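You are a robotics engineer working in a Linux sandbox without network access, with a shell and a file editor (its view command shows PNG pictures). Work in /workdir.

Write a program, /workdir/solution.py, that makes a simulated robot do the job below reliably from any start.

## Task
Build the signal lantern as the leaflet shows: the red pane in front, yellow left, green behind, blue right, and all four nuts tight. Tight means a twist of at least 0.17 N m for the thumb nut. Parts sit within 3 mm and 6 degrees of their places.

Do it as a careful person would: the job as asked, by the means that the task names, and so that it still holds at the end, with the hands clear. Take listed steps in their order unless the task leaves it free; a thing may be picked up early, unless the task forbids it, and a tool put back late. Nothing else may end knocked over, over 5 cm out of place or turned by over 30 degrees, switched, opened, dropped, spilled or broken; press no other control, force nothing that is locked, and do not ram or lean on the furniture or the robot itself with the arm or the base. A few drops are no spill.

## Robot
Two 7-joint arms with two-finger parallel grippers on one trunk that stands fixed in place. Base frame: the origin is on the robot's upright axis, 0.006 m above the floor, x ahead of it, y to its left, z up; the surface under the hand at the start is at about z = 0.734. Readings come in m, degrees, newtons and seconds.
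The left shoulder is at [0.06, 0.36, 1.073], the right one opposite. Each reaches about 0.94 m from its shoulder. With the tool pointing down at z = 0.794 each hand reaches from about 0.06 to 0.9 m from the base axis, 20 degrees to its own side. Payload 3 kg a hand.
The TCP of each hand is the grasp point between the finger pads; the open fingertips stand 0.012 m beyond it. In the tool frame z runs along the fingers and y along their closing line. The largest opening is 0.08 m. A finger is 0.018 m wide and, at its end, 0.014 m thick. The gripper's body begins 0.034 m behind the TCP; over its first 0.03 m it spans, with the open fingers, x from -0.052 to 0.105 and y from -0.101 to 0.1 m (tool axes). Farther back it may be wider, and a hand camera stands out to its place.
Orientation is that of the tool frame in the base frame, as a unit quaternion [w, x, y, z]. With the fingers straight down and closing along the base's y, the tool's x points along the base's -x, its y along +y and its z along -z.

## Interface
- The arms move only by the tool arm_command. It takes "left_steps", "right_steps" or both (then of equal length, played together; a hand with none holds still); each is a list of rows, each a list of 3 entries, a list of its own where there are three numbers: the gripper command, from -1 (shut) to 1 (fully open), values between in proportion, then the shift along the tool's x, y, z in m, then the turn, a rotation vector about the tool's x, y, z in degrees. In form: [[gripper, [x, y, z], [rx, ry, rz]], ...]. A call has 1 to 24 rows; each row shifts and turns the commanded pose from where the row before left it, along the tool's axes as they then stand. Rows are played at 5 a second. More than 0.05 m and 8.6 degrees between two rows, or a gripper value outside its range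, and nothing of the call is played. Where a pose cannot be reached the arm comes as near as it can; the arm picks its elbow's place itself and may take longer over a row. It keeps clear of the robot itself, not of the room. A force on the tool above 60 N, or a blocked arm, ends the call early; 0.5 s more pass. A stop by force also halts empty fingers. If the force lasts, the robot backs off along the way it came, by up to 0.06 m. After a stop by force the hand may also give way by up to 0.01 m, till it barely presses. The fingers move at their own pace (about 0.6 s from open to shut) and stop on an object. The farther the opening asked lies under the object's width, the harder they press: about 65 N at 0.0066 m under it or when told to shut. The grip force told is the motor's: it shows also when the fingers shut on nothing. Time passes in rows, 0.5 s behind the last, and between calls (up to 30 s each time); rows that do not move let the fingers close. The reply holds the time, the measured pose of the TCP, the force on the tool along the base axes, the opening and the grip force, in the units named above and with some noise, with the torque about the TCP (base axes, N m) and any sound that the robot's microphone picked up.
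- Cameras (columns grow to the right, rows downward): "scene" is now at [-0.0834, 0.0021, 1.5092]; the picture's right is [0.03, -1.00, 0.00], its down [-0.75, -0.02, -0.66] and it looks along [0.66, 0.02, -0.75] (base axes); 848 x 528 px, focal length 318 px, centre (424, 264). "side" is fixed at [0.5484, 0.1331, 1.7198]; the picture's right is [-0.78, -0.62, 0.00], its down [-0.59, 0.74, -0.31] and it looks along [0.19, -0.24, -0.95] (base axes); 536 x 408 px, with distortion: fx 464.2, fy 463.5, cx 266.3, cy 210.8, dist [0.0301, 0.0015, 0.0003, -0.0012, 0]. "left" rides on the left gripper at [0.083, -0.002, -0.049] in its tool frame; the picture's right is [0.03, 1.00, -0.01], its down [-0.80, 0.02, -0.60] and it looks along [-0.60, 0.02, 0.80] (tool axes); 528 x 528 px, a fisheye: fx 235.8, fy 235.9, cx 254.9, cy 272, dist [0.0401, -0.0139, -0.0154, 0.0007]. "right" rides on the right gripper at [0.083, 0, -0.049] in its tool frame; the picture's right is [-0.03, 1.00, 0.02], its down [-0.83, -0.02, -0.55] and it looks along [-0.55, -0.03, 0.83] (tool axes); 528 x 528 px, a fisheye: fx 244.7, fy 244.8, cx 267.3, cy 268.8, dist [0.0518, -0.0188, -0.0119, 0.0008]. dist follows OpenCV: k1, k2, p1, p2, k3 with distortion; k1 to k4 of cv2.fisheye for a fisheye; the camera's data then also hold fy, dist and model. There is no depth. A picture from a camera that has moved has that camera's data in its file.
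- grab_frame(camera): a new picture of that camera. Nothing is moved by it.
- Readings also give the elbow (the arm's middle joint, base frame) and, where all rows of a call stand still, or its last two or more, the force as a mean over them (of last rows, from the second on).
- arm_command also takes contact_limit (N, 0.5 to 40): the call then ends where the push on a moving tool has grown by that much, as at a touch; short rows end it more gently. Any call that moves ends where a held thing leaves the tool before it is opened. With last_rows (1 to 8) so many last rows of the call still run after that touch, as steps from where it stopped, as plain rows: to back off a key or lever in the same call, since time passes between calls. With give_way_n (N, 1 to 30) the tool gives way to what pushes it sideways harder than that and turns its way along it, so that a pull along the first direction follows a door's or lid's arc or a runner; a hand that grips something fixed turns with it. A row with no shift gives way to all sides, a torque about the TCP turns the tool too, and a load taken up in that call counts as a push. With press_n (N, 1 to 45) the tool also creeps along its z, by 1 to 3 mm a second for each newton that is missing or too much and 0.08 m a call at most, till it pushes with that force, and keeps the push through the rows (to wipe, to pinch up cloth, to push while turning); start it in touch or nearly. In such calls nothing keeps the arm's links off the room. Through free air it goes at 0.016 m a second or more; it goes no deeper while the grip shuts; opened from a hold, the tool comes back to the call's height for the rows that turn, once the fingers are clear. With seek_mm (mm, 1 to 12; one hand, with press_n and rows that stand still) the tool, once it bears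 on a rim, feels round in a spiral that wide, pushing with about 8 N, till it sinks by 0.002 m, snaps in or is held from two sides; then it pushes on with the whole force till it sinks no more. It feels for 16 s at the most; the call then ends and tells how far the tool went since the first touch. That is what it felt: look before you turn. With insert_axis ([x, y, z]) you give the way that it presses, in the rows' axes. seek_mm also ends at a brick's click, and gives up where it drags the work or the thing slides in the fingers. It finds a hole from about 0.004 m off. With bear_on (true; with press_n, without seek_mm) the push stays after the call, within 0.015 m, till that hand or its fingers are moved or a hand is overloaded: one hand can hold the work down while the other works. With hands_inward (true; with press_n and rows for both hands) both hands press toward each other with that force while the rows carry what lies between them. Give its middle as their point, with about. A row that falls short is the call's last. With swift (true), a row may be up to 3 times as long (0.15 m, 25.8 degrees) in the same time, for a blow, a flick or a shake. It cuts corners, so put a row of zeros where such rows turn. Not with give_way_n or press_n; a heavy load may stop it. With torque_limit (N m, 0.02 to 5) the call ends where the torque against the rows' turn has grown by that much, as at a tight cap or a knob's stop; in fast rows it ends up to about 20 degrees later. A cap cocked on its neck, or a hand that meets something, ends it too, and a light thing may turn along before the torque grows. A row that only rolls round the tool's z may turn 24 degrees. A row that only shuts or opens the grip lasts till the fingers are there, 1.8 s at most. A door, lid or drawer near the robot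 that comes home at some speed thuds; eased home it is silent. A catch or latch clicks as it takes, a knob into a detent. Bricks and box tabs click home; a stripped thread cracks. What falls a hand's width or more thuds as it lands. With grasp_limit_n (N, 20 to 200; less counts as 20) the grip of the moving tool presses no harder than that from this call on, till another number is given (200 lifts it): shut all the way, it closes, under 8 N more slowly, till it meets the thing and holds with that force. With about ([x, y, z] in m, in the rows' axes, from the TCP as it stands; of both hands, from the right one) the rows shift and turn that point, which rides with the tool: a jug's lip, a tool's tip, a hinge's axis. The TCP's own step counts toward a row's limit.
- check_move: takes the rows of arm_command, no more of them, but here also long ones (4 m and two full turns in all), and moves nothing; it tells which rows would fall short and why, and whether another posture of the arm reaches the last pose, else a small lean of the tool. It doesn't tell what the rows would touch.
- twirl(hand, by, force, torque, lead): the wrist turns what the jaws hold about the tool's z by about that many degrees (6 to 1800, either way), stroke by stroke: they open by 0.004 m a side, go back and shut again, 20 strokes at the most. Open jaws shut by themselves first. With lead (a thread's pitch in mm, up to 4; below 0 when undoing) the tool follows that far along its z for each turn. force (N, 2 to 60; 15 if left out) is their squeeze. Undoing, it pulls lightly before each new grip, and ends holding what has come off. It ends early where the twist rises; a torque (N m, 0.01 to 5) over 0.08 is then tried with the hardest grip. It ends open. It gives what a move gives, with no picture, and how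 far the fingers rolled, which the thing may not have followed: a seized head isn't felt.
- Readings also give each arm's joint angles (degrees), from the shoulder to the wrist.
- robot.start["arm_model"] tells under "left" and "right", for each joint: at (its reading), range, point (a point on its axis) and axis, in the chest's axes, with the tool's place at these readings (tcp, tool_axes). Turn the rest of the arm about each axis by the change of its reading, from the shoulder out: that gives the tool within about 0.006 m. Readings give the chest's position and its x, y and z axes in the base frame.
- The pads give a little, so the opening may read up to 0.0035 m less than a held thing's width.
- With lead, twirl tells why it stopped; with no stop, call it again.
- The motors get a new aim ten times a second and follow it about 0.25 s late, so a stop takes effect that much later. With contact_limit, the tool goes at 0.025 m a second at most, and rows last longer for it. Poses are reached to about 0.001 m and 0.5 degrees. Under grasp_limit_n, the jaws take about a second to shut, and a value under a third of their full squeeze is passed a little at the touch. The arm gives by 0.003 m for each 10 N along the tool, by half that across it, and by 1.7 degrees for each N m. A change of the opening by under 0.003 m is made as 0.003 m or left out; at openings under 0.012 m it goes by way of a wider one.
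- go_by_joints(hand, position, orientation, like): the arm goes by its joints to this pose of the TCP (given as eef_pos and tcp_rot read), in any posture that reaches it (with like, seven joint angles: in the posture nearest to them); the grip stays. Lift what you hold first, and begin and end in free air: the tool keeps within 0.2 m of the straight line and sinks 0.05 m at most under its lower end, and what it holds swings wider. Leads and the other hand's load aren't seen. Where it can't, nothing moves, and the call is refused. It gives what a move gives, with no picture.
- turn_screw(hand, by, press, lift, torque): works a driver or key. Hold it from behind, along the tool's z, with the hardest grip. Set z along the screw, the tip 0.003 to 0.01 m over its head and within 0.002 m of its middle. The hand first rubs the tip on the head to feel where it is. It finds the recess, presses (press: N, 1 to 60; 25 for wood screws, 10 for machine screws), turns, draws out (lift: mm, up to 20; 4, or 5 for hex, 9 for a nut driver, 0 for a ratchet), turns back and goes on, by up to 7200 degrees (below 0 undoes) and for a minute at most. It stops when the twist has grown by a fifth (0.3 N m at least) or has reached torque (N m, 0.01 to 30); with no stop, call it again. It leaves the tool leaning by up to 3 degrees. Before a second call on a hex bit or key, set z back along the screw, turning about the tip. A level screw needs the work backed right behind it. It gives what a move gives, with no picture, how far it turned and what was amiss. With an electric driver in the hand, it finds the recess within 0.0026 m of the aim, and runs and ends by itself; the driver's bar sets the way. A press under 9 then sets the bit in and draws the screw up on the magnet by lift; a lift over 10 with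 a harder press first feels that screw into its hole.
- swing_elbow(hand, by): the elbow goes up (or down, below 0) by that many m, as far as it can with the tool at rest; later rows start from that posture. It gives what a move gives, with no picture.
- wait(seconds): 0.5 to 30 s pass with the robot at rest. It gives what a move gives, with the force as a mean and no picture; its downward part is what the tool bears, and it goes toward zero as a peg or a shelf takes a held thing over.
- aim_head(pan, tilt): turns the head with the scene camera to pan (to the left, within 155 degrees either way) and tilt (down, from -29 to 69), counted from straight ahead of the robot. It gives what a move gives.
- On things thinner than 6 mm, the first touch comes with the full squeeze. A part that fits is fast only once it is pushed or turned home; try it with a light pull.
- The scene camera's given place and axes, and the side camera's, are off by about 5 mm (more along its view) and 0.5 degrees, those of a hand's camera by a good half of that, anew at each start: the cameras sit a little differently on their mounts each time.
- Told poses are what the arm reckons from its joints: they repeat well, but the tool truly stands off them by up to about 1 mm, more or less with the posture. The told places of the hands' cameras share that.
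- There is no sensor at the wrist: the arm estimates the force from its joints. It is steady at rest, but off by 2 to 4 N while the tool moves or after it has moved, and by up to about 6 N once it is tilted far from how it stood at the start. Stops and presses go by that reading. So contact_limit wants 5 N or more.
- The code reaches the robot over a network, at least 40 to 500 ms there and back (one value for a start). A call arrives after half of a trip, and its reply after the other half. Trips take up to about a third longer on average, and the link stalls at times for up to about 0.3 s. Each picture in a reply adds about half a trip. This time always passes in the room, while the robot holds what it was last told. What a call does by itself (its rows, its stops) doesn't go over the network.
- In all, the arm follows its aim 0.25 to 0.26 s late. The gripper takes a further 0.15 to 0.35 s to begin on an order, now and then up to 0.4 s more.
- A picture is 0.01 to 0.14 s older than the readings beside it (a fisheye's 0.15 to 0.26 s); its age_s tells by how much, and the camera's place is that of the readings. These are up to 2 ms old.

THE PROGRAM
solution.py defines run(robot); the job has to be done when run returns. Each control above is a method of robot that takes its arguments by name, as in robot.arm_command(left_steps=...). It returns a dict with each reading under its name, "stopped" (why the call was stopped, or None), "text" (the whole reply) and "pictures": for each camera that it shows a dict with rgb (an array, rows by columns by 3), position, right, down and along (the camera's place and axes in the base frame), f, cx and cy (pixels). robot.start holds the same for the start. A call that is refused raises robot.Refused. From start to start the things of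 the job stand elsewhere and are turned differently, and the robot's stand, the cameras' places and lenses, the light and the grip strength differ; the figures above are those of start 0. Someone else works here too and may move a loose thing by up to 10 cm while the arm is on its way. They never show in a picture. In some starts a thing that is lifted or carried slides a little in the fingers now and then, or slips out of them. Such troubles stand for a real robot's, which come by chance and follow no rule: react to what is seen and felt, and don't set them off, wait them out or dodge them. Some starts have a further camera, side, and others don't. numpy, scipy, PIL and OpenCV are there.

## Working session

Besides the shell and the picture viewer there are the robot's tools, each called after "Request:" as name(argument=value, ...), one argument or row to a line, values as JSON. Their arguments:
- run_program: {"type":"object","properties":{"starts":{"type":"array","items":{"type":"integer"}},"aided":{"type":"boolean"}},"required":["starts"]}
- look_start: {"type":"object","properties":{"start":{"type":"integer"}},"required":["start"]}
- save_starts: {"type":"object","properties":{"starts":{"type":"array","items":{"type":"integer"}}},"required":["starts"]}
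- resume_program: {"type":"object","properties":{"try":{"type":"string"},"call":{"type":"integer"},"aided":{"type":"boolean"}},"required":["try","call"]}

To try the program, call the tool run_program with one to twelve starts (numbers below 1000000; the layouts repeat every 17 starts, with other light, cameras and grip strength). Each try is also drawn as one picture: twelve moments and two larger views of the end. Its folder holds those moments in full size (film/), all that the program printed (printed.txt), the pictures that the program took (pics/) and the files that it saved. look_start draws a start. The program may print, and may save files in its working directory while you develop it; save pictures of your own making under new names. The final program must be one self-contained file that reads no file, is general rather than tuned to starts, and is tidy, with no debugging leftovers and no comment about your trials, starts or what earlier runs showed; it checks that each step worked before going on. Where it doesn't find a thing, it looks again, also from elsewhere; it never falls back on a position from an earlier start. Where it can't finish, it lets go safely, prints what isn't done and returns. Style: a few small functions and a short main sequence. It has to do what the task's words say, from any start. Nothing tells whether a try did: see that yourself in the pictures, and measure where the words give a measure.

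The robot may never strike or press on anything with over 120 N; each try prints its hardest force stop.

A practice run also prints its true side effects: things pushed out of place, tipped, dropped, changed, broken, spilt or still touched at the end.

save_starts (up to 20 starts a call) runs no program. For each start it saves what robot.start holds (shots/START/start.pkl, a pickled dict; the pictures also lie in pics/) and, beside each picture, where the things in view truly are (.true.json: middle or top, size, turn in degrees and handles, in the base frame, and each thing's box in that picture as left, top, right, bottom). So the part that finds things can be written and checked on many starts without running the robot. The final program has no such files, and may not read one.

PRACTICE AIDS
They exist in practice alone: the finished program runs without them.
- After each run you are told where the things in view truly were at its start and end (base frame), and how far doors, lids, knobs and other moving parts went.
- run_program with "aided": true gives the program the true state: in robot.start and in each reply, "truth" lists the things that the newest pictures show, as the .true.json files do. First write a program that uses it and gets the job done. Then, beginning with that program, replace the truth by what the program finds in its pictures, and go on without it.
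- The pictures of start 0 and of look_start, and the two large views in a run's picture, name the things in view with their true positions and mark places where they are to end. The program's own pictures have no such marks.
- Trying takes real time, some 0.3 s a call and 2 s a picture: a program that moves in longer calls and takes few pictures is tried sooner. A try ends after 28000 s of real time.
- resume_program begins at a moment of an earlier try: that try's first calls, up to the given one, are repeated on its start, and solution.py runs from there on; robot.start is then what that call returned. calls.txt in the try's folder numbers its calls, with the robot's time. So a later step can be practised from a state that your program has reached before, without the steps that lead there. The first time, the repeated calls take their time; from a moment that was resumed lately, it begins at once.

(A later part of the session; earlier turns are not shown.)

View /workdir/pics/b.png

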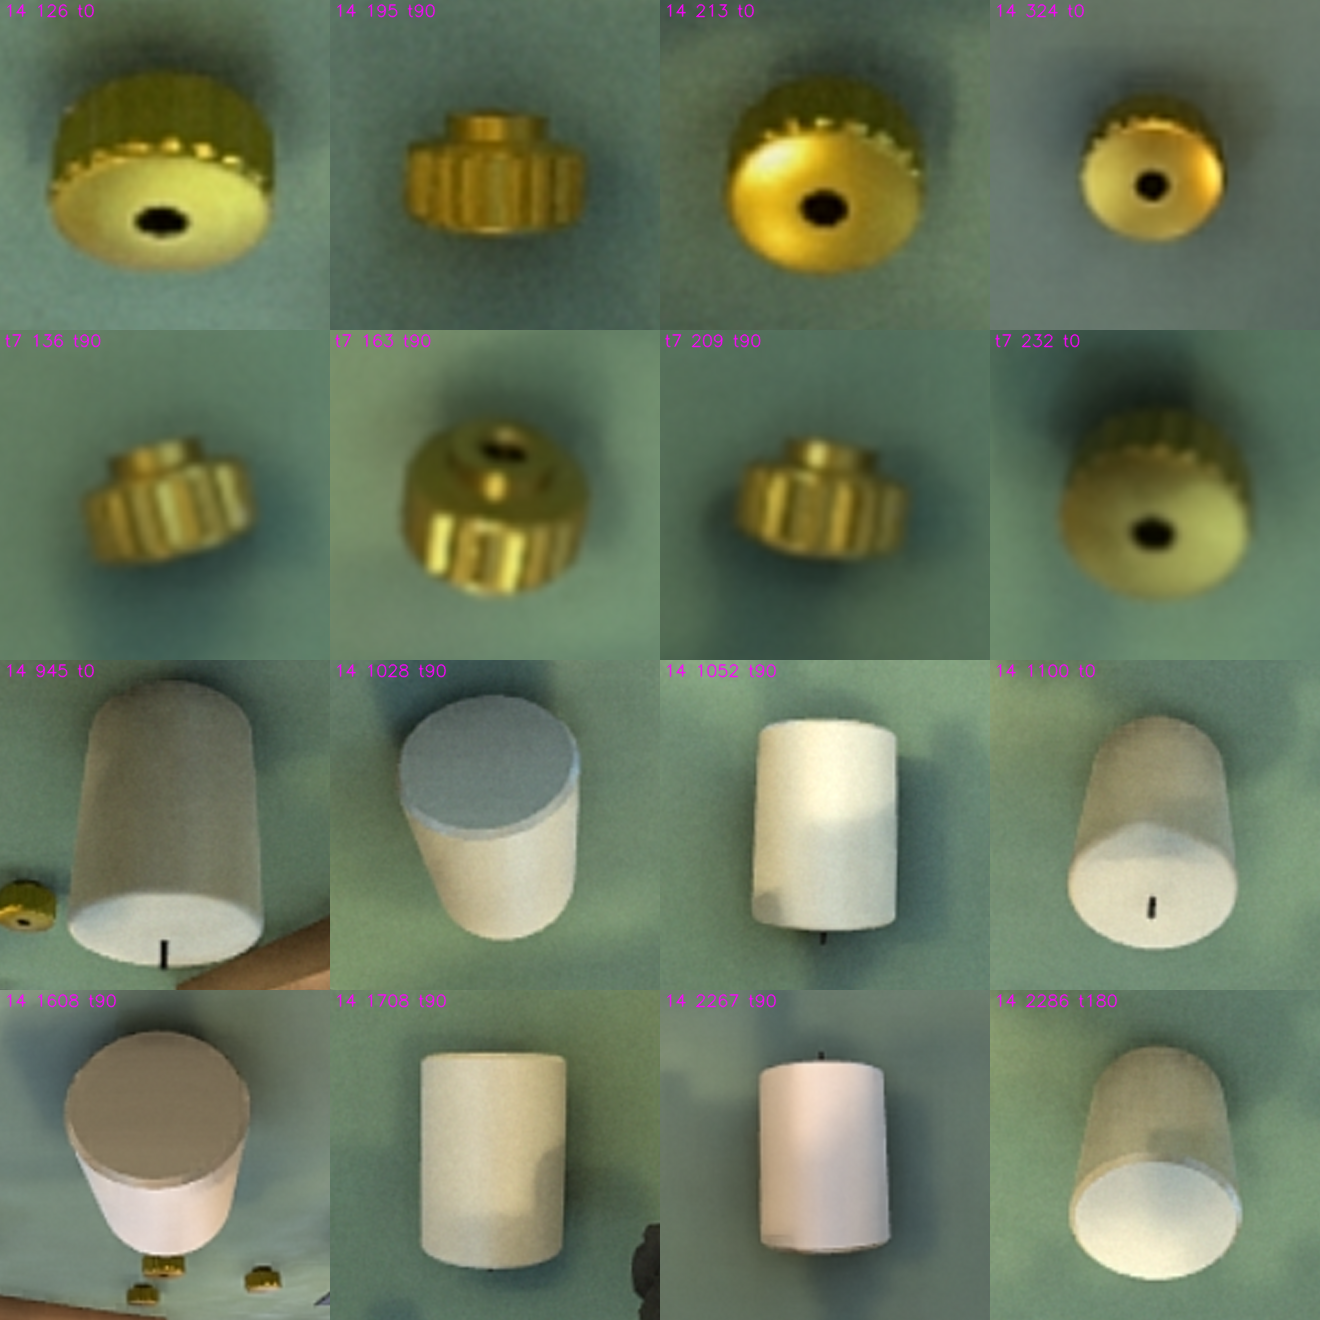

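View /workdir/pics/a.png

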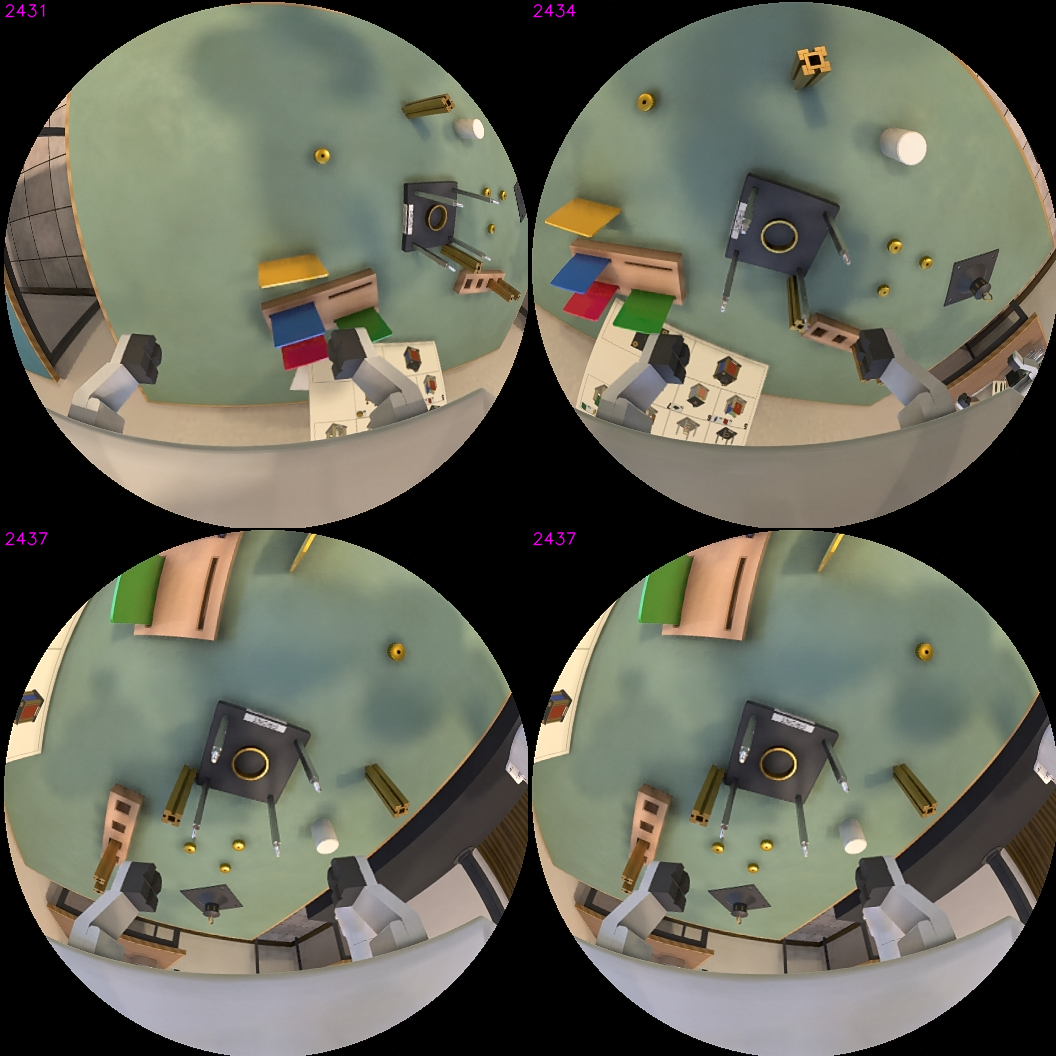

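```bash
cd /workdir && ls && cat mk.sh rs.sh && wc -l src/*.py dev/dbg.py && cat src/1*.py src/2*.py
```

```text
__pycache__
dev
mk.sh
pics
rs.sh
runs
shots
solution.py
src
start0
tools_truth.py
#!/bin/bash
# development build: sources plus logging
cd /workdir; cat src/[1-5]*.py dev/dbg.py src/[6-9]*.py $@ > solution.py; python3 -m py_compile solution.py && echo built
#!/bin/bash
cd /workdir; python3 dev/embed.py $1 $2 > /tmp/embed.py; ./mk.sh /tmp/embed.py $3
  106 src/10_geometry.py
  312 src/20_camera.py
  234 src/30_parts.py
  151 src/40_hand.py
  154 src/50_bench.py
  170 src/60_grips.py
  236 src/70_handling.py
  213 src/80_fitting.py
   89 src/90_main.py
   50 dev/dbg.py
 1715 total
import copy
import dataclasses
import functools
import heapq
import itertools
import operator

import cv2
import numpy as np
from scipy import ndimage
from scipy.spatial import ConvexHull
from scipy.spatial.transform import Rotation

MM = 0.001
UP, FLAT = np.array([(0.0, 0.0, 1.0), (1.0, 1.0, 0.0)])
CORNERS = ((1, 1), (-1, 1), (-1, -1), (1, -1))
QUARTERS = (0, 90, 180, 270)
FIRST, LAST = operator.itemgetter(0), operator.itemgetter(-1)
GAMMA = 1.6
AREA = np.array([(0.28, -0.64), (0.96, 0.6)])  # the part of the table that is searched, x and y

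# Colours, by the logarithms of green, red / green and blue / green, counted from the table's.
TINTS = {
    "table": lambda g, r, b: (g > -0.6) & (abs(r + 0.02) < 0.14) & (abs(b - 0.02) < 0.17),
    "dark": lambda g, r, b: (g < -0.4) & (b > 0.03) & (r > -0.05) & (r < 0.4),
    "white": lambda g, r, b: (g > -0.2) & (r > 0.05) & (r < 0.4) & (b > -0.12),
    "brass": lambda g, r, b: (r - b > 0.35) & (b < -0.12) & (r > 0.05) & (r < 0.75),
    "wood": lambda g, r, b: (r > 0.22) & (r < 0.75) & (b < 0.05),
    "red": lambda g, r, b: r > 0.62,
    "yellow": lambda g, r, b: (b < -0.45) & (r > 0.1) & (r < 0.72),
    "green": lambda g, r, b: (r + b < -0.32) & (r < 0.08),
    "blue": lambda g, r, b: (b - r > 0.33) & (b > 0.35),
}


class Trouble(Exception):
    """A step has not worked."""


# ---------------------------------------------------------------- geometry

def turn(vector):
    """Rotation matrix of a rotation vector in degrees."""
    return cv2.Rodrigues(np.radians(np.asarray(vector, float)))[0]


def turn_of(matrix):
    return Rotation.from_matrix(matrix).as_rotvec(degrees=True)


def about_z(degrees):
    return turn([0, 0, degrees])


def yaw_of(matrix):
    return np.degrees(np.arctan2(matrix[1, 0], matrix[0, 0]))


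def tilt_of(matrix):
    return np.degrees(np.arccos(np.clip(matrix[2, 2], -1, 1)))


def wrap(degrees, period=360):
    return (degrees + period / 2) % period - period / 2


def norm(v):
    return np.linalg.norm(v, axis=-1)


def unit(v):
    return v / (norm(v)[..., None] + 1e-12)


def pointing_down(yaw, pitch=0.0, lean=0.0):
    """Tool axes with the fingers down and the hand's camera looking toward yaw."""
    return about_z(yaw) @ turn([lean, 0, 0]) @ turn([0, 180 - pitch, 0])


class Pose:
    """Axes R (as columns) and origin p."""

    def __init__(self, R=None, p=(0, 0, 0)):
        self.R = np.eye(3) if R is None else np.array(R, float)
        self.p = np.array(p, float)

    def __matmul__(self, other):
        return Pose(self.R @ other.R, self.R @ other.p + self.p)

    def inverse(self):
        return Pose(self.R.T, -self.R.T @ self.p)

    def outer(self, points):
        return np.asarray(points, float) @ self.R.T + self.p

    def inner(self, points):
        return (np.asarray(points, float) - self.p) @ self.R

    def moved(self, shift=(0, 0, 0), degrees=(0, 0, 0)):
        """Shifted along, and turned in place about, the outer axes."""
        return Pose(turn(degrees) @ self.R, self.p + shift)

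    def raised(self, height):
        return Pose(self.R, self.p + height * UP)


# ---------------------------------------------------------------- pictures

class View:
    """A picture, its lens and the pose of its camera."""

    def __init__(self, picture):
        self.rgb = picture["rgb"].astype(np.float32)
        self.focal = np.array([picture["f"], picture.get("fy", picture["f"])])
        self.centre = np.array([picture["cx"], picture["cy"]]) - 0.5
        self.fisheye = picture["dist"] if picture.get("model") == "fisheye" else None
        u, _, vt = np.linalg.svd(np.column_stack([picture[k] for k in ("right", "down", "along")]))
        self.told = self.pose = Pose(u @ vt, picture["position"])
        self.screens = []  # the hands, which hide what is behind them
        self.tones = np.log(cv2.GaussianBlur(self.rgb, (0, 0), 0.8) + 10)

    def corrected(self, error):
        other = copy.copy(self)
        other.pose = self.told @ error
        return other

    def shifted(self, shift):
        return self.corrected(self.told.inverse() @ self.pose.moved(shift))

    def pixels(self, points):
        c = self.pose.inner(points)
        if self.fisheye is None:
            gain = 1 / np.maximum(c[..., 2], 1e-6)
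        else:
            radius = np.hypot(c[..., 0], c[..., 1]) + 1e-12
            angle = np.minimum(np.arctan2(radius, c[..., 2]), 1.3)
            gain = angle * np.polyval([*self.fisheye[::-1], 1], angle ** 2) / radius
        return self.centre + self.focal * c[..., :2] * gain[..., None]

    def rays(self, pixels):
        xy = (np.asarray(pixels, float) - self.centre) / self.focal
        radius = norm(xy)
        angle = np.arctan(radius)
        if self.fisheye is not None:
            for _ in range(8):
                angle = radius / np.polyval([*self.fisheye[::-1], 1], np.minimum(angle, 1.3) ** 2)
        rays = np.concatenate([unit(xy) * np.sin(angle)[..., None], np.cos(angle)[..., None]], -1)
        return rays @ self.pose.R.T

    def on_level(self, pixels, z):
        rays = self.rays(pixels)
        return self.pose.p + rays * (z - self.pose.p[2]) / np.minimum(rays[..., 2:], -0.05)

    def colours(self, pixels, image=None, how=cv2.INTER_LINEAR):
        """The picture's values at a 2D array of pixel places."""
        image = self.rgb if image is None else image
        return cv2.remap(image, pixels.astype(np.float32), None, how, borderMode=cv2.BORDER_REPLICATE)

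    def balance(self, level):
        """Counts the tones from the table's, so that light and white balance drop out."""
        pixels = np.stack(np.meshgrid(*(np.arange(0, n, 8) for n in self.rgb.shape[1::-1])), -1).reshape(-1, 2)
        points = self.on_level(pixels, level)
        on_table = np.all((points[:, :2] > AREA[0]) & (points[:, :2] < AREA[1]), axis=1) & self.shows(points)
        tones = self.tones[pixels[on_table, 1], pixels[on_table, 0]]
        if len(tones) > 20:
            green = tones @ (-1, 1.5, -0.5)
            self.tones = self.tones - np.median(tones[green >= np.percentile(green, 25)], axis=0)

    def tinted(self, points, tint):
        """Whether the picture has that tint at a 2D array of points."""
        red, green, blue = np.moveaxis(self.colours(self.pixels(points), self.tones), -1, 0)
        return TINTS[tint](green, red - green, blue - green)

    def shows(self, points, things=()):
        """Which points lie in the picture and behind neither a hand nor one of the things."""
        pixels = self.pixels(points)
        good = np.all((pixels > 5) & (pixels < np.array(self.rgb.shape[1::-1]) - 6), axis=-1)
        if self.fisheye is not None:
            good &= norm(pixels - self.centre) < 0.47 * self.rgb.shape[0]
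        for thing in [*things, *self.screens]:
            if good.any():
                good[good] = ~thing.hides(points[good], self.pose.p)
        return good


class Shape:
    """A model in mm: solids that hide what is behind them, and edges that show in a picture.

    An edge's tone is the way in which the logarithm of the colour changes toward its inner side.
    Solids without a tone have no edges.
    """

    def __init__(self, spacing=2.0):
        self.spacing = spacing
        self.boxes, self.drums, self.flanks = [], [], []
        self.samples = np.zeros((0, 6, 3))  # place, direction, inward, tone and the two faces' normals

    def _add(self, *columns):
        self.samples = np.concatenate([self.samples, np.stack(np.broadcast_arrays(*columns), 1)])

    def _between(self, a, b):
        count = max(1, int(norm(b - a) / self.spacing + 0.37))
        return a + np.outer((np.arange(count) + 1) / (count + 1), b - a)

    def _round(self, radius):
        angle = np.linspace(0, 2 * np.pi, max(16, int(6.3 * radius / self.spacing)), endpoint=False)
        return np.column_stack([np.cos(angle), np.sin(angle), 0 * angle])

    def box(self, x, y, half_x, half_y, low, high, tone=None, along=(0, 1, 2), trim=0.0):
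        middle, half = np.array([x, y, (low + high) / 2]), np.array([half_x, half_y, (high - low) / 2])
        self.boxes.append((middle - half, middle + half))
        for axis, (i, j) in itertools.product(along if tone is not None else (), CORNERS):
            way, first, second = np.roll(np.eye(3), -axis, 0) * [[1], [i], [j]]
            centre, arm = middle + (first + second) * half, way * (half[axis] - trim)
            self._add(self._between(centre - arm, centre + arm), way, -first - second, tone, first, second)
        return self

    def drum(self, x, y, radius, low, high, tone=None, ends=(-1, 1)):
        self.drums.append((x, y, radius, low, high))
        if tone is not None:
            self.flanks.append((self._between(np.array([x, y, low]), np.array([x, y, high])), radius, tone))
            self.rims(x, y, radius, low, high, tone, ends)
        return self

    def rims(self, x, y, radius, low, high, tone, ends=(-1, 1), wall=1):
        """The rims of a drum or, with wall = -1, of a hole."""
        out = self._round(radius)
        for end in ends:
            places = np.array([x, y, high if end > 0 else low]) + radius * out
            self._add(places, np.cross(UP, out), -end * UP - wall * out, tone, end * UP, wall * out)
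        return self

    def spot(self, radius, z, tone):
        """A round mark about the axis."""
        out = self._round(radius)
        self._add(z * UP + radius * out, np.cross(UP, out), -out, tone, UP, -UP)
        return self

    def border(self, a, b, inward, tone, turns=(0,)):
        """A straight edge of a mark, repeated at those turns about z."""
        for R in map(about_z, turns):
            self._add(self._between(R @ a, R @ b), unit(R @ b - R @ a), R @ inward, tone, UP, -UP)
        return self

    def outline(self, eye):
        """Place, direction, inward and tone of the samples that are outlines or marks from eye."""
        facing = np.einsum("nfk,nk->nf", self.samples[:, 4:], eye - self.samples[:, 0]) > 0
        parts = [self.samples[facing[:, 0] != facing[:, 1], :4]]
        for axis, radius, tone in self.flanks:
            offset = (eye - axis[0])[:2]
            spread = np.arccos(min(1.0, radius / (norm(offset) + 1e-9)))
            for angle in np.arctan2(offset[1], offset[0]) + np.array([-spread, spread]):
                out = np.array([np.cos(angle), np.sin(angle), 0])
                parts.append(np.stack(np.broadcast_arrays(axis + radius * out, UP, -out, tone), 1))
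        return np.concatenate(parts).transpose(1, 0, 2)

    def hides(self, points, eye, margin):
        """Which lines of sight from eye to the points pass through a solid grown by margin."""
        way = points - eye
        way[np.abs(way) < 1e-9] = 1e-9
        hidden = np.zeros(len(points), bool)
        for low, high in np.array(self.boxes, float):
            a, b = (low - margin - eye) / way, (high + margin - eye) / way
            hidden |= np.maximum(np.minimum(a, b).max(1), 0) < np.minimum(np.maximum(a, b).min(1), 1)
        flat = (way[:, :2] ** 2).sum(1)
        for x, y, radius, low, high in self.drums:
            offset = eye[:2] - (x, y)
            middle = -(way[:, :2] @ offset) / flat
            half = np.sqrt(np.maximum(middle ** 2 - (offset @ offset - (radius + margin) ** 2) / flat, 0))
            a, b = (low - margin - eye[2]) / way[:, 2], (high + margin - eye[2]) / way[:, 2]
            enter = np.maximum(np.maximum(middle - half, np.minimum(a, b)), 0)
            hidden |= enter < np.minimum(np.minimum(middle + half, np.maximum(a, b)), 1)
        return hidden

    def distance(self, points):
        """From each point to the nearest solid."""
        gaps = [norm(np.maximum(np.maximum(low - points, points - high), 0))
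                for low, high in np.array(self.boxes, float)]
        for x, y, radius, low, high in self.drums:
            across = np.maximum(norm(points[:, :2] - (x, y)) - radius, 0)
            gaps.append(np.hypot(across, np.maximum(np.maximum(low - points[:, 2], points[:, 2] - high), 0)))
        return np.min(gaps, axis=0)

    def frame(self):
        """Points along all edges of the solids."""
        wires = Shape(6.0)
        for low, high in self.boxes:
            wires.box(*((low + high) / 2)[:2], *((high - low) / 2)[:2], low[2], high[2], STEEL, trim=-3)
        for drum in self.drums:
            wires.rims(*drum, STEEL)
        return wires.samples[:, 0]


class Thing:
    """A shape at a pose; size is the length in m of one model mm."""

    def __init__(self, name, shape, pose, size=MM):
        self.name, self.shape, self.pose, self.size = name, shape, pose, size

    def at(self, pose):
        return Thing(self.name, self.shape, pose, self.size)

    def point(self, local):
        return self.pose.outer(np.asarray(local, float) * self.size)

    def local(self, points):
        return self.pose.inner(points) / self.size

    def middle(self):
        return self.point((self.shape.frame.min(0) + self.shape.frame.max(0)) / 2)

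    def bottom(self):
        return min(self.point(self.shape.frame)[:, 2].min(), self.pose.p[2])

    def stands(self):
        return self.pose.R[2, 2] > 0.7

    def flipped(self):
        """The thing turned end for end."""
        return self.at(self.pose @ Pose(turn((0, 180, 0)), 2 * self.pose.inner(self.middle())))

    def berth(self):
        """Level axes along the thing, on the plumb line through its middle."""
        return Pose(about_z(yaw_of(self.pose.R)), self.middle() * FLAT + self.pose.p * UP)

    def hides(self, points, eye, margin=0.8):
        return self.shape.hides(self.local(points), self.local(eye), margin)

    def distance(self, points):
        return self.shape.distance(self.local(points)) * self.size

    def gap(self, others):
        """The least distance to any of the other things."""
        own = self.point(self.shape.frame)
        return min([min(other.distance(own).min(), self.distance(other.point(other.shape.frame)).min())
                    for other in others], default=1.0)


class Outline:
    """The samples of a thing's edges that a view can show, with their inward normals in the picture."""

    def __init__(self, view, thing, others):
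        local, ways, inward, tone = thing.shape.outline(thing.local(view.pose.p))
        points = thing.point(local)
        pixels = view.pixels(points)
        along = view.pixels(thing.point(local + 0.1 * ways)) - pixels
        normal = unit(along[:, ::-1] * (1, -1))
        normal[((view.pixels(thing.point(local + 0.1 * inward)) - pixels) * normal).sum(1) < 0] *= -1
        length = norm(along) * 10 * thing.shape.spacing
        own = ~thing.hides(points, view.pose.p, -0.05) & (length > 0.2)
        keep = own & view.shows(points, others)
        self.local, self.pixels, self.normal, self.tone = local[keep], pixels[keep], normal[keep], tone[keep]
        self.share = np.minimum(length[keep] / 3, 1)
        self.visible = keep.sum() / max(own.sum(), 1)


class Edges(Outline):
    """Where the picture shows those edges, searched within reach pixels of the model's."""

    def __init__(self, view, thing, others, reach):
        super().__init__(view, thing, others)
        self.offset, self.strength = self._search(view, reach) if len(self.local) else np.zeros((2, 0))
        self.found = self.pixels + self.offset[:, None] * self.normal
        self.weight = self.share * np.clip((self.strength - 3) / 15, 0, 1)

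    def _search(self, view, reach):
        steps = np.arange(-reach - 3, reach + 3.1, 0.5)
        places = self.pixels[:, None] + steps[None, :, None] * self.normal[:, None]
        along = self.normal[:, None, ::-1] * (1, -1)
        profile = np.maximum(sum(view.colours(places + k * along, how=cv2.INTER_CUBIC) for k in (-1, 0, 1)) / 3, 0)
        change = ndimage.gaussian_filter1d(np.log(profile + 10), 1.5, axis=1, order=1)
        level = profile.mean(axis=(1, 2), keepdims=True) + 10
        light = level / GAMMA * (profile / level) ** GAMMA  # a lens blurs light, not grey values
        slope = 2 * norm(ndimage.gaussian_filter1d(light, 1.2, axis=1, order=1))
        peak = (slope >= np.roll(slope, 1, 1)) & (slope > np.roll(slope, -1, 1)) & (np.abs(steps) <= reach)
        peak &= (change * self.tone[:, None]).sum(2) >= 0
        best = np.argmax(peak * slope * np.exp(-(steps / reach) ** 2), axis=1).clip(1, len(steps) - 2)
        rows = np.arange(len(best))
        before, top, after = (slope[rows, best + k] for k in (-1, 0, 1))
        between = 0.5 * (after - before) / np.maximum(2 * top - before - after, 1e-6)
        return steps[best] + 0.5 * between.clip(-1, 1), top * peak[rows, best]

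    def misses(self, view, thing):
        return ((view.pixels(thing.point(self.local)) - self.found) * self.normal).sum(1)


def agreement(edges, within=1.0):
    """The part of the model's visible edges that the pictures bear out."""
    hit = sum((e.share * (e.strength > 6) * (np.abs(e.offset) < within)).sum() for e in edges)
    return hit / max(sum(e.share.sum() for e in edges), 5)


def fit(sightings, spread, reaches=(5, 3, 2, 1.5), start=None):
    """The numbers x for which the (view, thing, others) of sightings(x) match their pictures best.

    spread is how far each number is expected to lie from zero. Also gives the edges found.
    """
    spread = np.asarray(spread, float)
    x = np.zeros(len(spread)) if start is None else np.array(start, float)
    for reach in reaches:
        edges = [Edges(*sighting, reach) for sighting in sightings(x)]

        def misses(values):
            return np.concatenate([e.misses(*s[:2]) for e, s in zip(edges, sightings(values))])

        now = misses(x)
        slopes = np.column_stack([(misses(x + 1e-3 * step) - now) / 1e-3 for step in np.diag(spread)])
        trust = np.concatenate([e.weight for e in edges])
        change = np.zeros(len(x))
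        for width in np.geomspace(reach, 0.3 * reach, 8):
            weight = trust / (1 + ((now + slopes @ change) / width) ** 2) ** 2
            weighted = slopes.T * weight
            change = -np.linalg.solve(weighted @ slopes + np.eye(len(x)), weighted @ now + x / spread)
        x = x + change * spread
    return x, [Edges(*sighting, 2.5) for sighting in sightings(x)]
```

```bash
cd /workdir && cat src/3*.py src/4*.py
```

```text
# ---------------------------------------------------------------- the kit, in model mm

DARK, BRASS, WAX, WOOD, STEEL = np.array([(-0.3, -0.5, -0.2), (0.7, 0.3, -1), (1.6, -1, 0), (1, -0.8, -0.2), (0, 0, 0)])
PANES = {  # the side of the base, as x and y, and the tone
    "yellow": (-1, 0, (0.5, 0.5, -1)),
    "green": (0, 1, (-0.6, 1, -0.5)),
    "red": (0, -1, (1, -0.8, -0.2)),
    "blue": (1, 0, (-0.5, -0.5, 1)),
}
ORDER = ["candle", *["post"] * 4, *PANES, "roof", *["nut"] * 4]
TIGHT, PITCH = 0.17, 0.85 * MM  # of a nut: N m, and m for each turn
PLATE, ROD, RACK_FLOOR = 63.5, 48.15, 6.0
PLATE_TOP, RING_TOP, POST_TOP, ROOF_TOP, THREAD_TOP, STUD_TOP = 15.1, 26.1, 116.6, 118.8, 124.0, 128.0


def circle(radius, z, count):
    angle = np.linspace(0, 2 * np.pi, count, endpoint=False)
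    return np.column_stack([radius * np.cos(angle), radius * np.sin(angle), z + 0 * angle])


def base_shape():
    """The plate's edges are bevelled; the FRONT label lies toward -y."""
    shape = Shape(2.5).box(0, 0, PLATE, PLATE, 2.1, 12.9, DARK, (0, 1), 2)
    for i, j in CORNERS:
        shape.box(i * ROD, j * ROD, 3.7, 3.7, PLATE_TOP, 110, STEEL, (2,))
        shape.drum(i * ROD, j * ROD, 3.5, 110, 116).drum(i * ROD, j * ROD, 2.5, 116, STUD_TOP, STEEL, ())
    shape.drum(0, 0, 24.2, PLATE_TOP, 26).spot(24.2, RING_TOP, -DARK).spot(21.4, RING_TOP, DARK)
    for side in (-1, 1):
        shape.border((side * 27, -62, PLATE_TOP), (side * 27, -52.2, PLATE_TOP), (-side, 0, 0), -DARK)
    return shape.border((-27, -52.2, PLATE_TOP), (27, -52.2, PLATE_TOP), (0, -1, 0), -DARK)


def post_shape():
    shape = Shape().box(0, 0, 10.45, 10.45, 0, 101, BRASS)
    for side in (-1, 1):
        shape.border((10.45, side * 2.1, 0), (10.45, side * 2.1, 101), (0, -side, 0), DARK, QUARTERS)
    return shape.border((4.05, -4.05, 101), (4.05, 4.05, 101), (-1, 0, 0), DARK, QUARTERS)


def roof_shape():
    """The loop on the chimney lies along x."""
    shape = Shape(2.0).box(0, 0, PLATE, PLATE, 0, 2, DARK, (0, 1), 1)
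    shape.drum(0, 0, 36, 2, 8).drum(0, 0, 28, 8, 16).drum(0, 0, 20, 16, 41).drum(0, 0, 22.5, 40, 45)
    shape.drum(0, 0, 14, 45, 50).box(0, 0, 12, 2, 50, 72.3)
    for i, j in CORNERS:
        shape.rims(i * ROD, j * ROD, 3, 0, 2, DARK, wall=-1)
    return shape


@dataclasses.dataclass
class Kind:
    """How one sort of thing looks, is held and is fitted."""

    shape: Shape
    tint: str
    core: np.ndarray    # points that show the tint however the thing is turned about z
    repeat: int         # degrees after which its outline is the same; 0 if it is round
    same: int = 0       # degrees after which it suits its place again
    mark: tuple = None  # points and their tint, which tell like outlines apart
    floor: float = 0    # the height at which it stands when loose
    play: int = 0       # degrees by which it can lean there, about its x
    falls: tuple = ()   # the turns about its x in which it can come to rest after a fall
    rock: int = 0       # degrees from which it rocks back into such a rest
    top: float = 0      # the height at which fallen parts can lie on it
    sides: tuple = (0,)  # shifts along its x at which it can be held, and at which its core is repeated
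    hold: float = 0     # the height of the TCP over its foot
    width: float = 0    # between the pads
    slant: int = 0      # how far the tool may be pitched against it for fitting
    places: list = ()   # x, y, z and yaw on the base
    entry: float = 0    # how far over its place it first meets the lantern
    push: float = 7     # newtons with which it is lowered into its place


KINDS = {
    "base": Kind(base_shape(), "dark", circle(40, PLATE_TOP, 8), 90, 360, top=PLATE_TOP,
                 mark=([(x, -57.5, PLATE_TOP) for x in range(-24, 25, 3)], "white")),
    "roof": Kind(roof_shape(), "dark", circle(48, 2, 8), 90, 180, top=2, hold=43, width=43, slant=24,
                 mark=(circle(10.3, 0, 16)[:9, [0, 2, 1]] + (0, 0, 60.3), "brass"),
                 places=[(0, 0, POST_TOP, 0)], entry=STUD_TOP - POST_TOP),
    **{colour: Kind(Shape().box(0, 0, 40.35, 1.45, 0, 99, np.array(tone), (0, 2), 3), colour,
                    np.outer((70, 80, 90), UP), 180, 180, floor=RACK_FLOOR, play=6, falls=(90,),
                    sides=(0, -18, 18), hold=90, width=3, slant=24,
                    places=[(x * ROD, y * ROD, PLATE_TOP, 90 * x)], entry=POST_TOP - PLATE_TOP)
       for colour, (x, y, tone) in PANES.items()},
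    "pane rack": Kind(Shape(3).box(0, 0, 107.7, 46.3, 0, 25, WOOD, (0, 1), 3), "wood", circle(12, 25, 6), 180, top=25),
    "post rack": Kind(Shape(3).box(0, 0, 103.8, 27, 0, 23, WOOD, (0, 1), 3), "wood", circle(20, 23, 8), 180, top=23),
    "post": Kind(post_shape(), "brass", np.vstack([45 * UP, 65 * UP, circle(7, 80, 4), circle(7, 92, 4)]), 90, 90,
                 floor=RACK_FLOOR, falls=(0, 90), hold=90, width=21, slant=40,
                 places=[(i * ROD, j * ROD, PLATE_TOP, 0) for i, j in CORNERS], entry=STUD_TOP - PLATE_TOP),
    "candle": Kind(Shape().drum(0, 0, 19.1, 0, 50.4, WAX), "white", circle(10, 50, 4), 0,
                   falls=(0, 90, 180), rock=18, hold=43, width=38.2, slant=24,
                   places=[(0, 0, PLATE_TOP, 0)], entry=RING_TOP - PLATE_TOP, push=18),
    "nut": Kind(Shape(1.0).drum(0, 0, 11.2, 3.9, 13.6, BRASS).drum(0, 0, 6, 0, 3.9).spot(2.7, 14.3, DARK), "brass",
                circle(7, 13, 6), 0, falls=(0, 90, 180), rock=18, hold=15.5, width=22.3, slant=8,
                places=[(i * ROD, j * ROD, THREAD_TOP, 0) for i, j in CORNERS], entry=STUD_TOP - THREAD_TOP),
}


# ---------------------------------------------------------------- finding things

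def grid(low, high, step, z):
    return np.stack(np.meshgrid(np.arange(low[0], high[0], step), np.arange(low[1], high[1], step), [z],
                                indexing="ij"), -1)[:, :, 0]


def around(point, radius):
    return point[:2] + [[-radius], [radius]]


def nearest(views, point):
    return sorted(views, key=lambda view: norm(view.pose.p[:2] - point[:2]))[:3]


def tint_share(views, points, tint, others=()):
    """For each row of points, the part of their sightings that has the tint."""
    seen = [view.shows(points, others) for view in views]
    hits = sum((view.tinted(points, tint) & shown).sum(-1) for view, shown in zip(views, seen))
    return hits / np.maximum(sum(shown.sum(-1) for shown in seen), 0.6 * points.shape[1])


def find_table(views, level):
    """Points, x and y, that cover the table as far as it is seen."""
    points = grid((0.1, -0.9), (1.1, 0.9), 3 * MM, level)
    tinted = np.array([tint_share(views, row[:, None], "table") > 0.55 for row in points])
    patches = ndimage.label(ndimage.binary_opening(tinted, iterations=3))[0]
    if not patches.any():
        raise Trouble("the table is not to be seen")
    return points[patches == 1 + np.argmax(np.bincount(patches.ravel())[1:]), :2]


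def brightening(view, points):
    """From -1 to 1: how clearly the picture gets brighter over each point, from the row before to the row after."""
    red, shown = view.colours(view.pixels(points), view.tones)[..., 0], view.shows(points)
    return np.clip(np.gradient(red, axis=0) / 0.15, -1, 1) * shown


def find_leaflet(views, level):
    """The card that leans behind the parts, by its foot on the table and then by its two sides."""
    points = grid((0.72, -0.55), (1.05, 0.55), 4 * MM, level)
    votes = sum(brightening(view, points) * view.tinted(points - (0.008, 0, 0), "table")
                * view.tinted(points + (0.008, 0, 0), "white") for view in views)
    lines = []
    for R in map(about_z, np.arange(-30, 30, 0.5)):
        counts = np.bincount(np.rint(points @ R[:, 0] / (4 * MM)).astype(int).ravel(), votes.ravel())
        lines.append((counts.max(), Pose(R, R[:, 0] * counts.argmax() * 4 * MM + level * UP)))
    across = np.arange(-800, 800, 4)
    face = np.stack(np.meshgrid([0], across, np.arange(10, 220, 5), indexing="ij"), -1)[0] * MM
    cards = []
    for lean in range(5, 29):
        pose = max(lines, key=FIRST)[1] @ Pose(turn((0, lean, 0)))
        steps = sum(brightening(view, pose.outer(face)).mean(1) for view in views)
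        sides = (steps[:, None] - steps) * (abs(across - across[:, None] - 445) < 70)
        right, left = across[list(np.unravel_index(sides.argmax(), sides.shape))]
        shape = Shape().box(20, (left + right) / 2, 20, (left - right) / 2 + 8, 0, 340)
        cards.append((sides.max(), Thing("leaflet", shape, pose)))
    return max(cards, key=FIRST)[1]


def contrast(views, thing, shifts, others):
    """From 0 to 1 for each shift of the thing: how well its outline stands out in the pictures."""
    total, count = np.zeros(len(shifts)), 0.0
    for view in views:
        outline = Outline(view, thing, others)
        some = np.flatnonzero(outline.tone.any(1))
        if outline.visible < 0.3 or len(some) < 8:
            continue
        some = some[::1 + len(some) // 70]
        pixels = view.pixels(thing.point(outline.local[some]) + shifts[:, None])
        inner, outer = (view.colours(pixels + k * outline.normal[some], view.tones) for k in (1.5, -1.5))
        change = ((inner - outer) * outline.tone[some]).sum(-1)
        total += outline.visible * np.average(np.clip(change / 0.25, -0.5, 1), axis=1, weights=outline.share[some])
        count += outline.visible
    return total / max(count, 0.6)


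def refine(thing, views, others, spread, reaches=(6, 4, 2.5, 1.5, 1.5)):
    """The thing moved in the axes of its berth to where the pictures show it, and how well they bear it out."""
    berth = thing.berth()
    rest = berth.inverse() @ thing.pose

    def moved(x):
        return thing.at(berth @ Pose(turn(x[3:]), x[:3] * MM) @ rest)

    x, edges = fit(lambda x: [(view, moved(x), others) for view in views], np.maximum(spread, 0.01), reaches)
    return moved(x), agreement(edges)


def rated(thing, views, others):
    """A score from 0 to 1 for how much the pictures look like the thing, and the thing refined but not leaning."""
    kind, berth = KINDS[thing.name], thing.berth()
    spread = (4, 4, 0, kind.play / 3, 0, 5) if abs(thing.pose.R[2, 2]) > 0.7 else (4, 4, 2, 2, 2, 5)
    starts = [thing.at(thing.pose @ Pose(turn((lean, 0, 0)))) for lean in {0, -kind.play, kind.play}]
    seen, borne_out = max((refine(start, views, others, spread) for start in starts), key=LAST)
    core = np.vstack([seen.point(kind.core + (x, 0, 0)) for x in kind.sides])
    tint = tint_share(views, core[None], kind.tint, others)[0]
    score = (contrast(views, seen, np.zeros((1, 3)), others)[0] + 2 * borne_out + tint) / 4
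    moved = seen.pose @ thing.pose.inverse() @ berth
    return score, thing.at(Pose(about_z(yaw_of(moved.R)), moved.p * FLAT + berth.p * UP) @ berth.inverse() @ thing.pose)


def faced(thing, views):
    """The thing turned so that its mark lies where the pictures show it, and by how much that wins."""
    points, tint = KINDS[thing.name].mark
    turned = [thing.at(thing.pose @ Pose(about_z(90 * k))) for k in range(4)]
    shares = tint_share(views, np.array([t.point(points) for t in turned]), tint)
    return turned[np.argmax(shares)], np.diff(np.sort(shares)[[1, 3]])[0]


def search(model, views, others, area, tile=0.03):
    """The likeliest poses of the model, turned about z and shifted into the area, best first."""
    kind = KINDS[model.name]
    spots, core, yaws = grid(*area, 2.5 * MM, 0), model.point(kind.core), range(0, kind.repeat or 1, 5)
    if abs(model.pose.R[2, 2]) < 0.7:
        core, yaws = model.middle() + circle(max(4, *kind.sides) * MM, 0, 6), range(0, 180 if kind.repeat else 360, 5)
    hits = sum(view.tinted(spots + point, kind.tint).astype(int) for view in views for point in core[::2])
    spots = spots[hits >= 2]
    if not len(spots):
        return []
    shares = np.concatenate([tint_share(views, some[:, None] + core, kind.tint, others)
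                             for some in np.array_split(spots, 1 + len(spots) // 20000)])
    spots = spots[shares >= max(0.3, 0.6 * shares.max())]
    tiles = np.floor(spots[:, :2] / tile) @ (1000, 1)
    found = []
    for number in np.unique(tiles):
        some = spots[tiles == number]
        middle = some.mean(0)
        near = nearest(views, middle)
        things = [model.at(Pose(about_z(yaw), middle) @ model.pose) for yaw in yaws]
        scores = np.array([contrast(near, thing, some - middle, others) for thing in things])
        which, where = np.unravel_index(np.argmax(scores), scores.shape)
        found.append((scores.max(), things[which].at(things[which].pose.moved(some[where] - middle)), near))
    return sorted(found, key=lambda entry: -entry[0])


# ---------------------------------------------------------------- the hands

STILL = [0.0, 0.0, 0.0]
CRUISE = 245  # a height of the TCP, in model mm, at which a carried part clears everything


def gripper_shape(opening, camera=None):
    """The gripper in mm in the tool's frame; with the camera's place also the camera and the wrist."""
    shape = Shape().box(0, 0, 21, 103, -100, -33)
    for side in (-1, 1):
        shape.box(0, side * (opening / 2 + 7), 9.5, 7.5, -9, 12)
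        shape.box(0, side * (opening / 2 + 14), 10.5, 7, -20, -5)
        shape.box(0, side * (opening / 2 + 19), 11, 8, -35, -18)
    if camera is not None:
        shape.box(camera[0] + 6, camera[1], 21, 17, camera[2] - 32, camera[2] + 8)
        shape.box(50, 0, 30, 12, -100, -65).box(-36, 0, 16, 22, -90, -42)
        shape.drum(0, 0, 34, -106, -70).drum(0, 0, 60, -170, -106).drum(0, 0, 100, -250, -170)
    return shape


class Hand:
    """One arm with its gripper and camera. held is the part in it, posed in the tool's frame."""

    def __init__(self, robot, side):
        self.robot, self.side = robot, side
        self.sign = 1 if side == "left" else -1
        self.shoulder = np.add(robot.start["chest position"], robot.start["arm_model"][side]["point"][0])
        self.read(robot.start)
        self.aim, self.width = self.pose, 0.08
        self.camera_error, self.held = Pose(), None
        self.camera = self.pose.inner(robot.start["pictures"][side]["position"])

    def read(self, reply, rested=False):
        w, x, y, z = reply[self.side + "_tcp_rot"]
        self.pose = Pose(Rotation.from_quat([x, y, z, w]).as_matrix(), reply[self.side + "_eef_pos"])
        self.twist = reply[self.side + "_ft_torque"][2]
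        self.opening = reply[self.side + "_opening"]
        self.stopped = "out of reach" if "out of reach" in reply.get("text", "") else reply.get("stopped")
        self.rested = rested

    def look(self):
        if not self.rested:
            self.read(self.robot.wait(seconds=0.5), rested=True)
        view = View(self.robot.grab_frame(camera=self.side)["pictures"][self.side])
        view.screens.append(Thing("hand", gripper_shape(self.opening / MM), self.pose))
        return view.corrected(self.camera_error)

    def body(self, pose, opening):
        return Thing("hand", gripper_shape(opening / MM, self.camera / MM), pose)

    def load(self):
        """The held part where it now is."""
        return self.held.at(self.pose @ self.held.pose)

    def heading(self, pose):
        """The tool's yaw, counted so that it lies nearest to the middle of the last joint's range."""
        middle = np.degrees(np.arctan2(*(pose.p - self.shoulder)[1::-1])) - self.sign * 45
        R = pose.R
        offset = wrap(np.degrees(np.arctan2(-R[0, 1] - R[1, 0], R[1, 1] - R[0, 0])) - middle)
        return middle + offset, offset

    def spare(self, pose):
        """How much farther the arm could stretch at that pose."""
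        wrist = pose.p - 0.207 * pose.R[:, 2] - self.shoulder
        along = wrist @ pose.R[:, 2]
        return 0.719 - np.hypot(norm(wrist - along * pose.R[:, 2]) - 0.088, along)

    def reaches(self, pose, spare=0.005):
        return self.spare(pose) > spare and abs(self.heading(pose)[1]) < 140

    def within_reach(self, pose, spare=0.005):
        """The pose, drawn toward the shoulder as far as needed."""
        while self.spare(pose) < spare:
            pose = pose.moved(0.002 * unit((self.shoulder - pose.p) * (1, 1, 0.05)))
        return pose

    def rows_to(self, target, speed, pace=8.4):
        """Rows along a straight line, turning the way round that the last joint allows."""
        start = self.aim
        yaw = self.heading(target)[0] - self.heading(start)[0]
        rest = turn_of((about_z(yaw) @ start.R).T @ target.R)
        count = int(max(norm(target.p - start.p) / (speed / 5), (abs(yaw) + norm(rest)) / pace)) + 1
        spare = min(self.spare(start), self.spare(target), 0.02) - 0.5 * MM
        rows = []
        for part in np.arange(1, count + 1) / count:
            pose = Pose(about_z(yaw * part) @ start.R @ turn(rest * part), start.p + part * (target.p - start.p))
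            pose = self.within_reach(pose, spare)
            step = self.aim.inverse() @ pose
            rows.append([self.width / 0.04 - 1, step.p.tolist(), turn_of(step.R).tolist()])
            self.aim = pose
        return rows

    def gets_to(self, pose):
        """Asks the robot whether the arm can come down to a pose in which the tool leans far."""
        if pose.R[2, 2] < -0.87:
            return True
        trial, behind = copy.copy(self), pose @ Pose(None, -0.06 * UP)
        rows = [row for stop in (self.within_reach(behind.raised(0.15)), behind, pose)
                for row in trial.rows_to(stop, 0.5, 22)]
        return "fall short" not in self.robot.check_move(**{self.side + "_steps": rows})["text"]

    def rolls(self, degrees, step):
        """Rows that only turn the tool about its z."""
        count = int(abs(degrees) / step - 1e-6) + 1
        self.aim = self.aim @ Pose(about_z(degrees))
        return [[self.width / 0.04 - 1, STILL, [0.0, 0.0, float(degrees / count)]]] * count

    def play(self, rows, **options):
        """Plays the rows and tells whether all of them ran."""
        for first in range(0, len(rows), 24):
            self.read(self.robot.arm_command(**{self.side + "_steps": rows[first:first + 24]}, **options))
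            if self.stopped:
                self.aim = self.pose
                return False
        return True

    def pause(self, count=2):
        return [[self.width / 0.04 - 1, STILL, STILL]] * count

    def go(self, *targets, speed=0.22):
        """Moves through free air."""
        if norm(self.aim.p - self.pose.p) > 2 * MM or norm(turn_of(self.aim.R.T @ self.pose.R)) > 1:
            self.aim = self.pose
        rows = [row for target in targets for row in self.rows_to(target, speed)]
        if not self.play(rows + self.pause(1)):
            raise Trouble(f"the {self.side} hand was stopped: {self.stopped}")

    def feel(self, target, speed, limit=7):
        """Moves until the push grows by limit; tells whether it got all the way."""
        return self.play(self.rows_to(target, speed), contact_limit=limit)

    def travel(self, target, height):
        """Up to the height, across, and down to the target."""
        ends = [self.within_reach(pose.raised(max(height - pose.p[2], 0))) for pose in (self.aim, target)]
        self.go(*ends, target, speed=0.13 if self.held else 0.22)

    def settle(self, target, within=0.25 * MM):
        """Comes to rest close to the target; the joints stick, so each correction takes a new run-up."""
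        aim = target
        for _ in range(7):
            self.go(aim.moved((-2.5 * MM, self.sign * 2.5 * MM, 3 * MM)), aim)
            miss, skew = target.p - self.pose.p, turn_of(target.R @ self.pose.R.T)
            if norm(miss[:2]) < within and abs(miss[2]) < 0.8 * MM and norm(skew) < 0.3:
                break
            aim = aim.moved(0.8 * miss, 0.7 * skew)

    def jaws(self, width, **options):
        self.width = float(np.clip(width, 0, 0.08))
        self.play(self.pause(2), **options)
```

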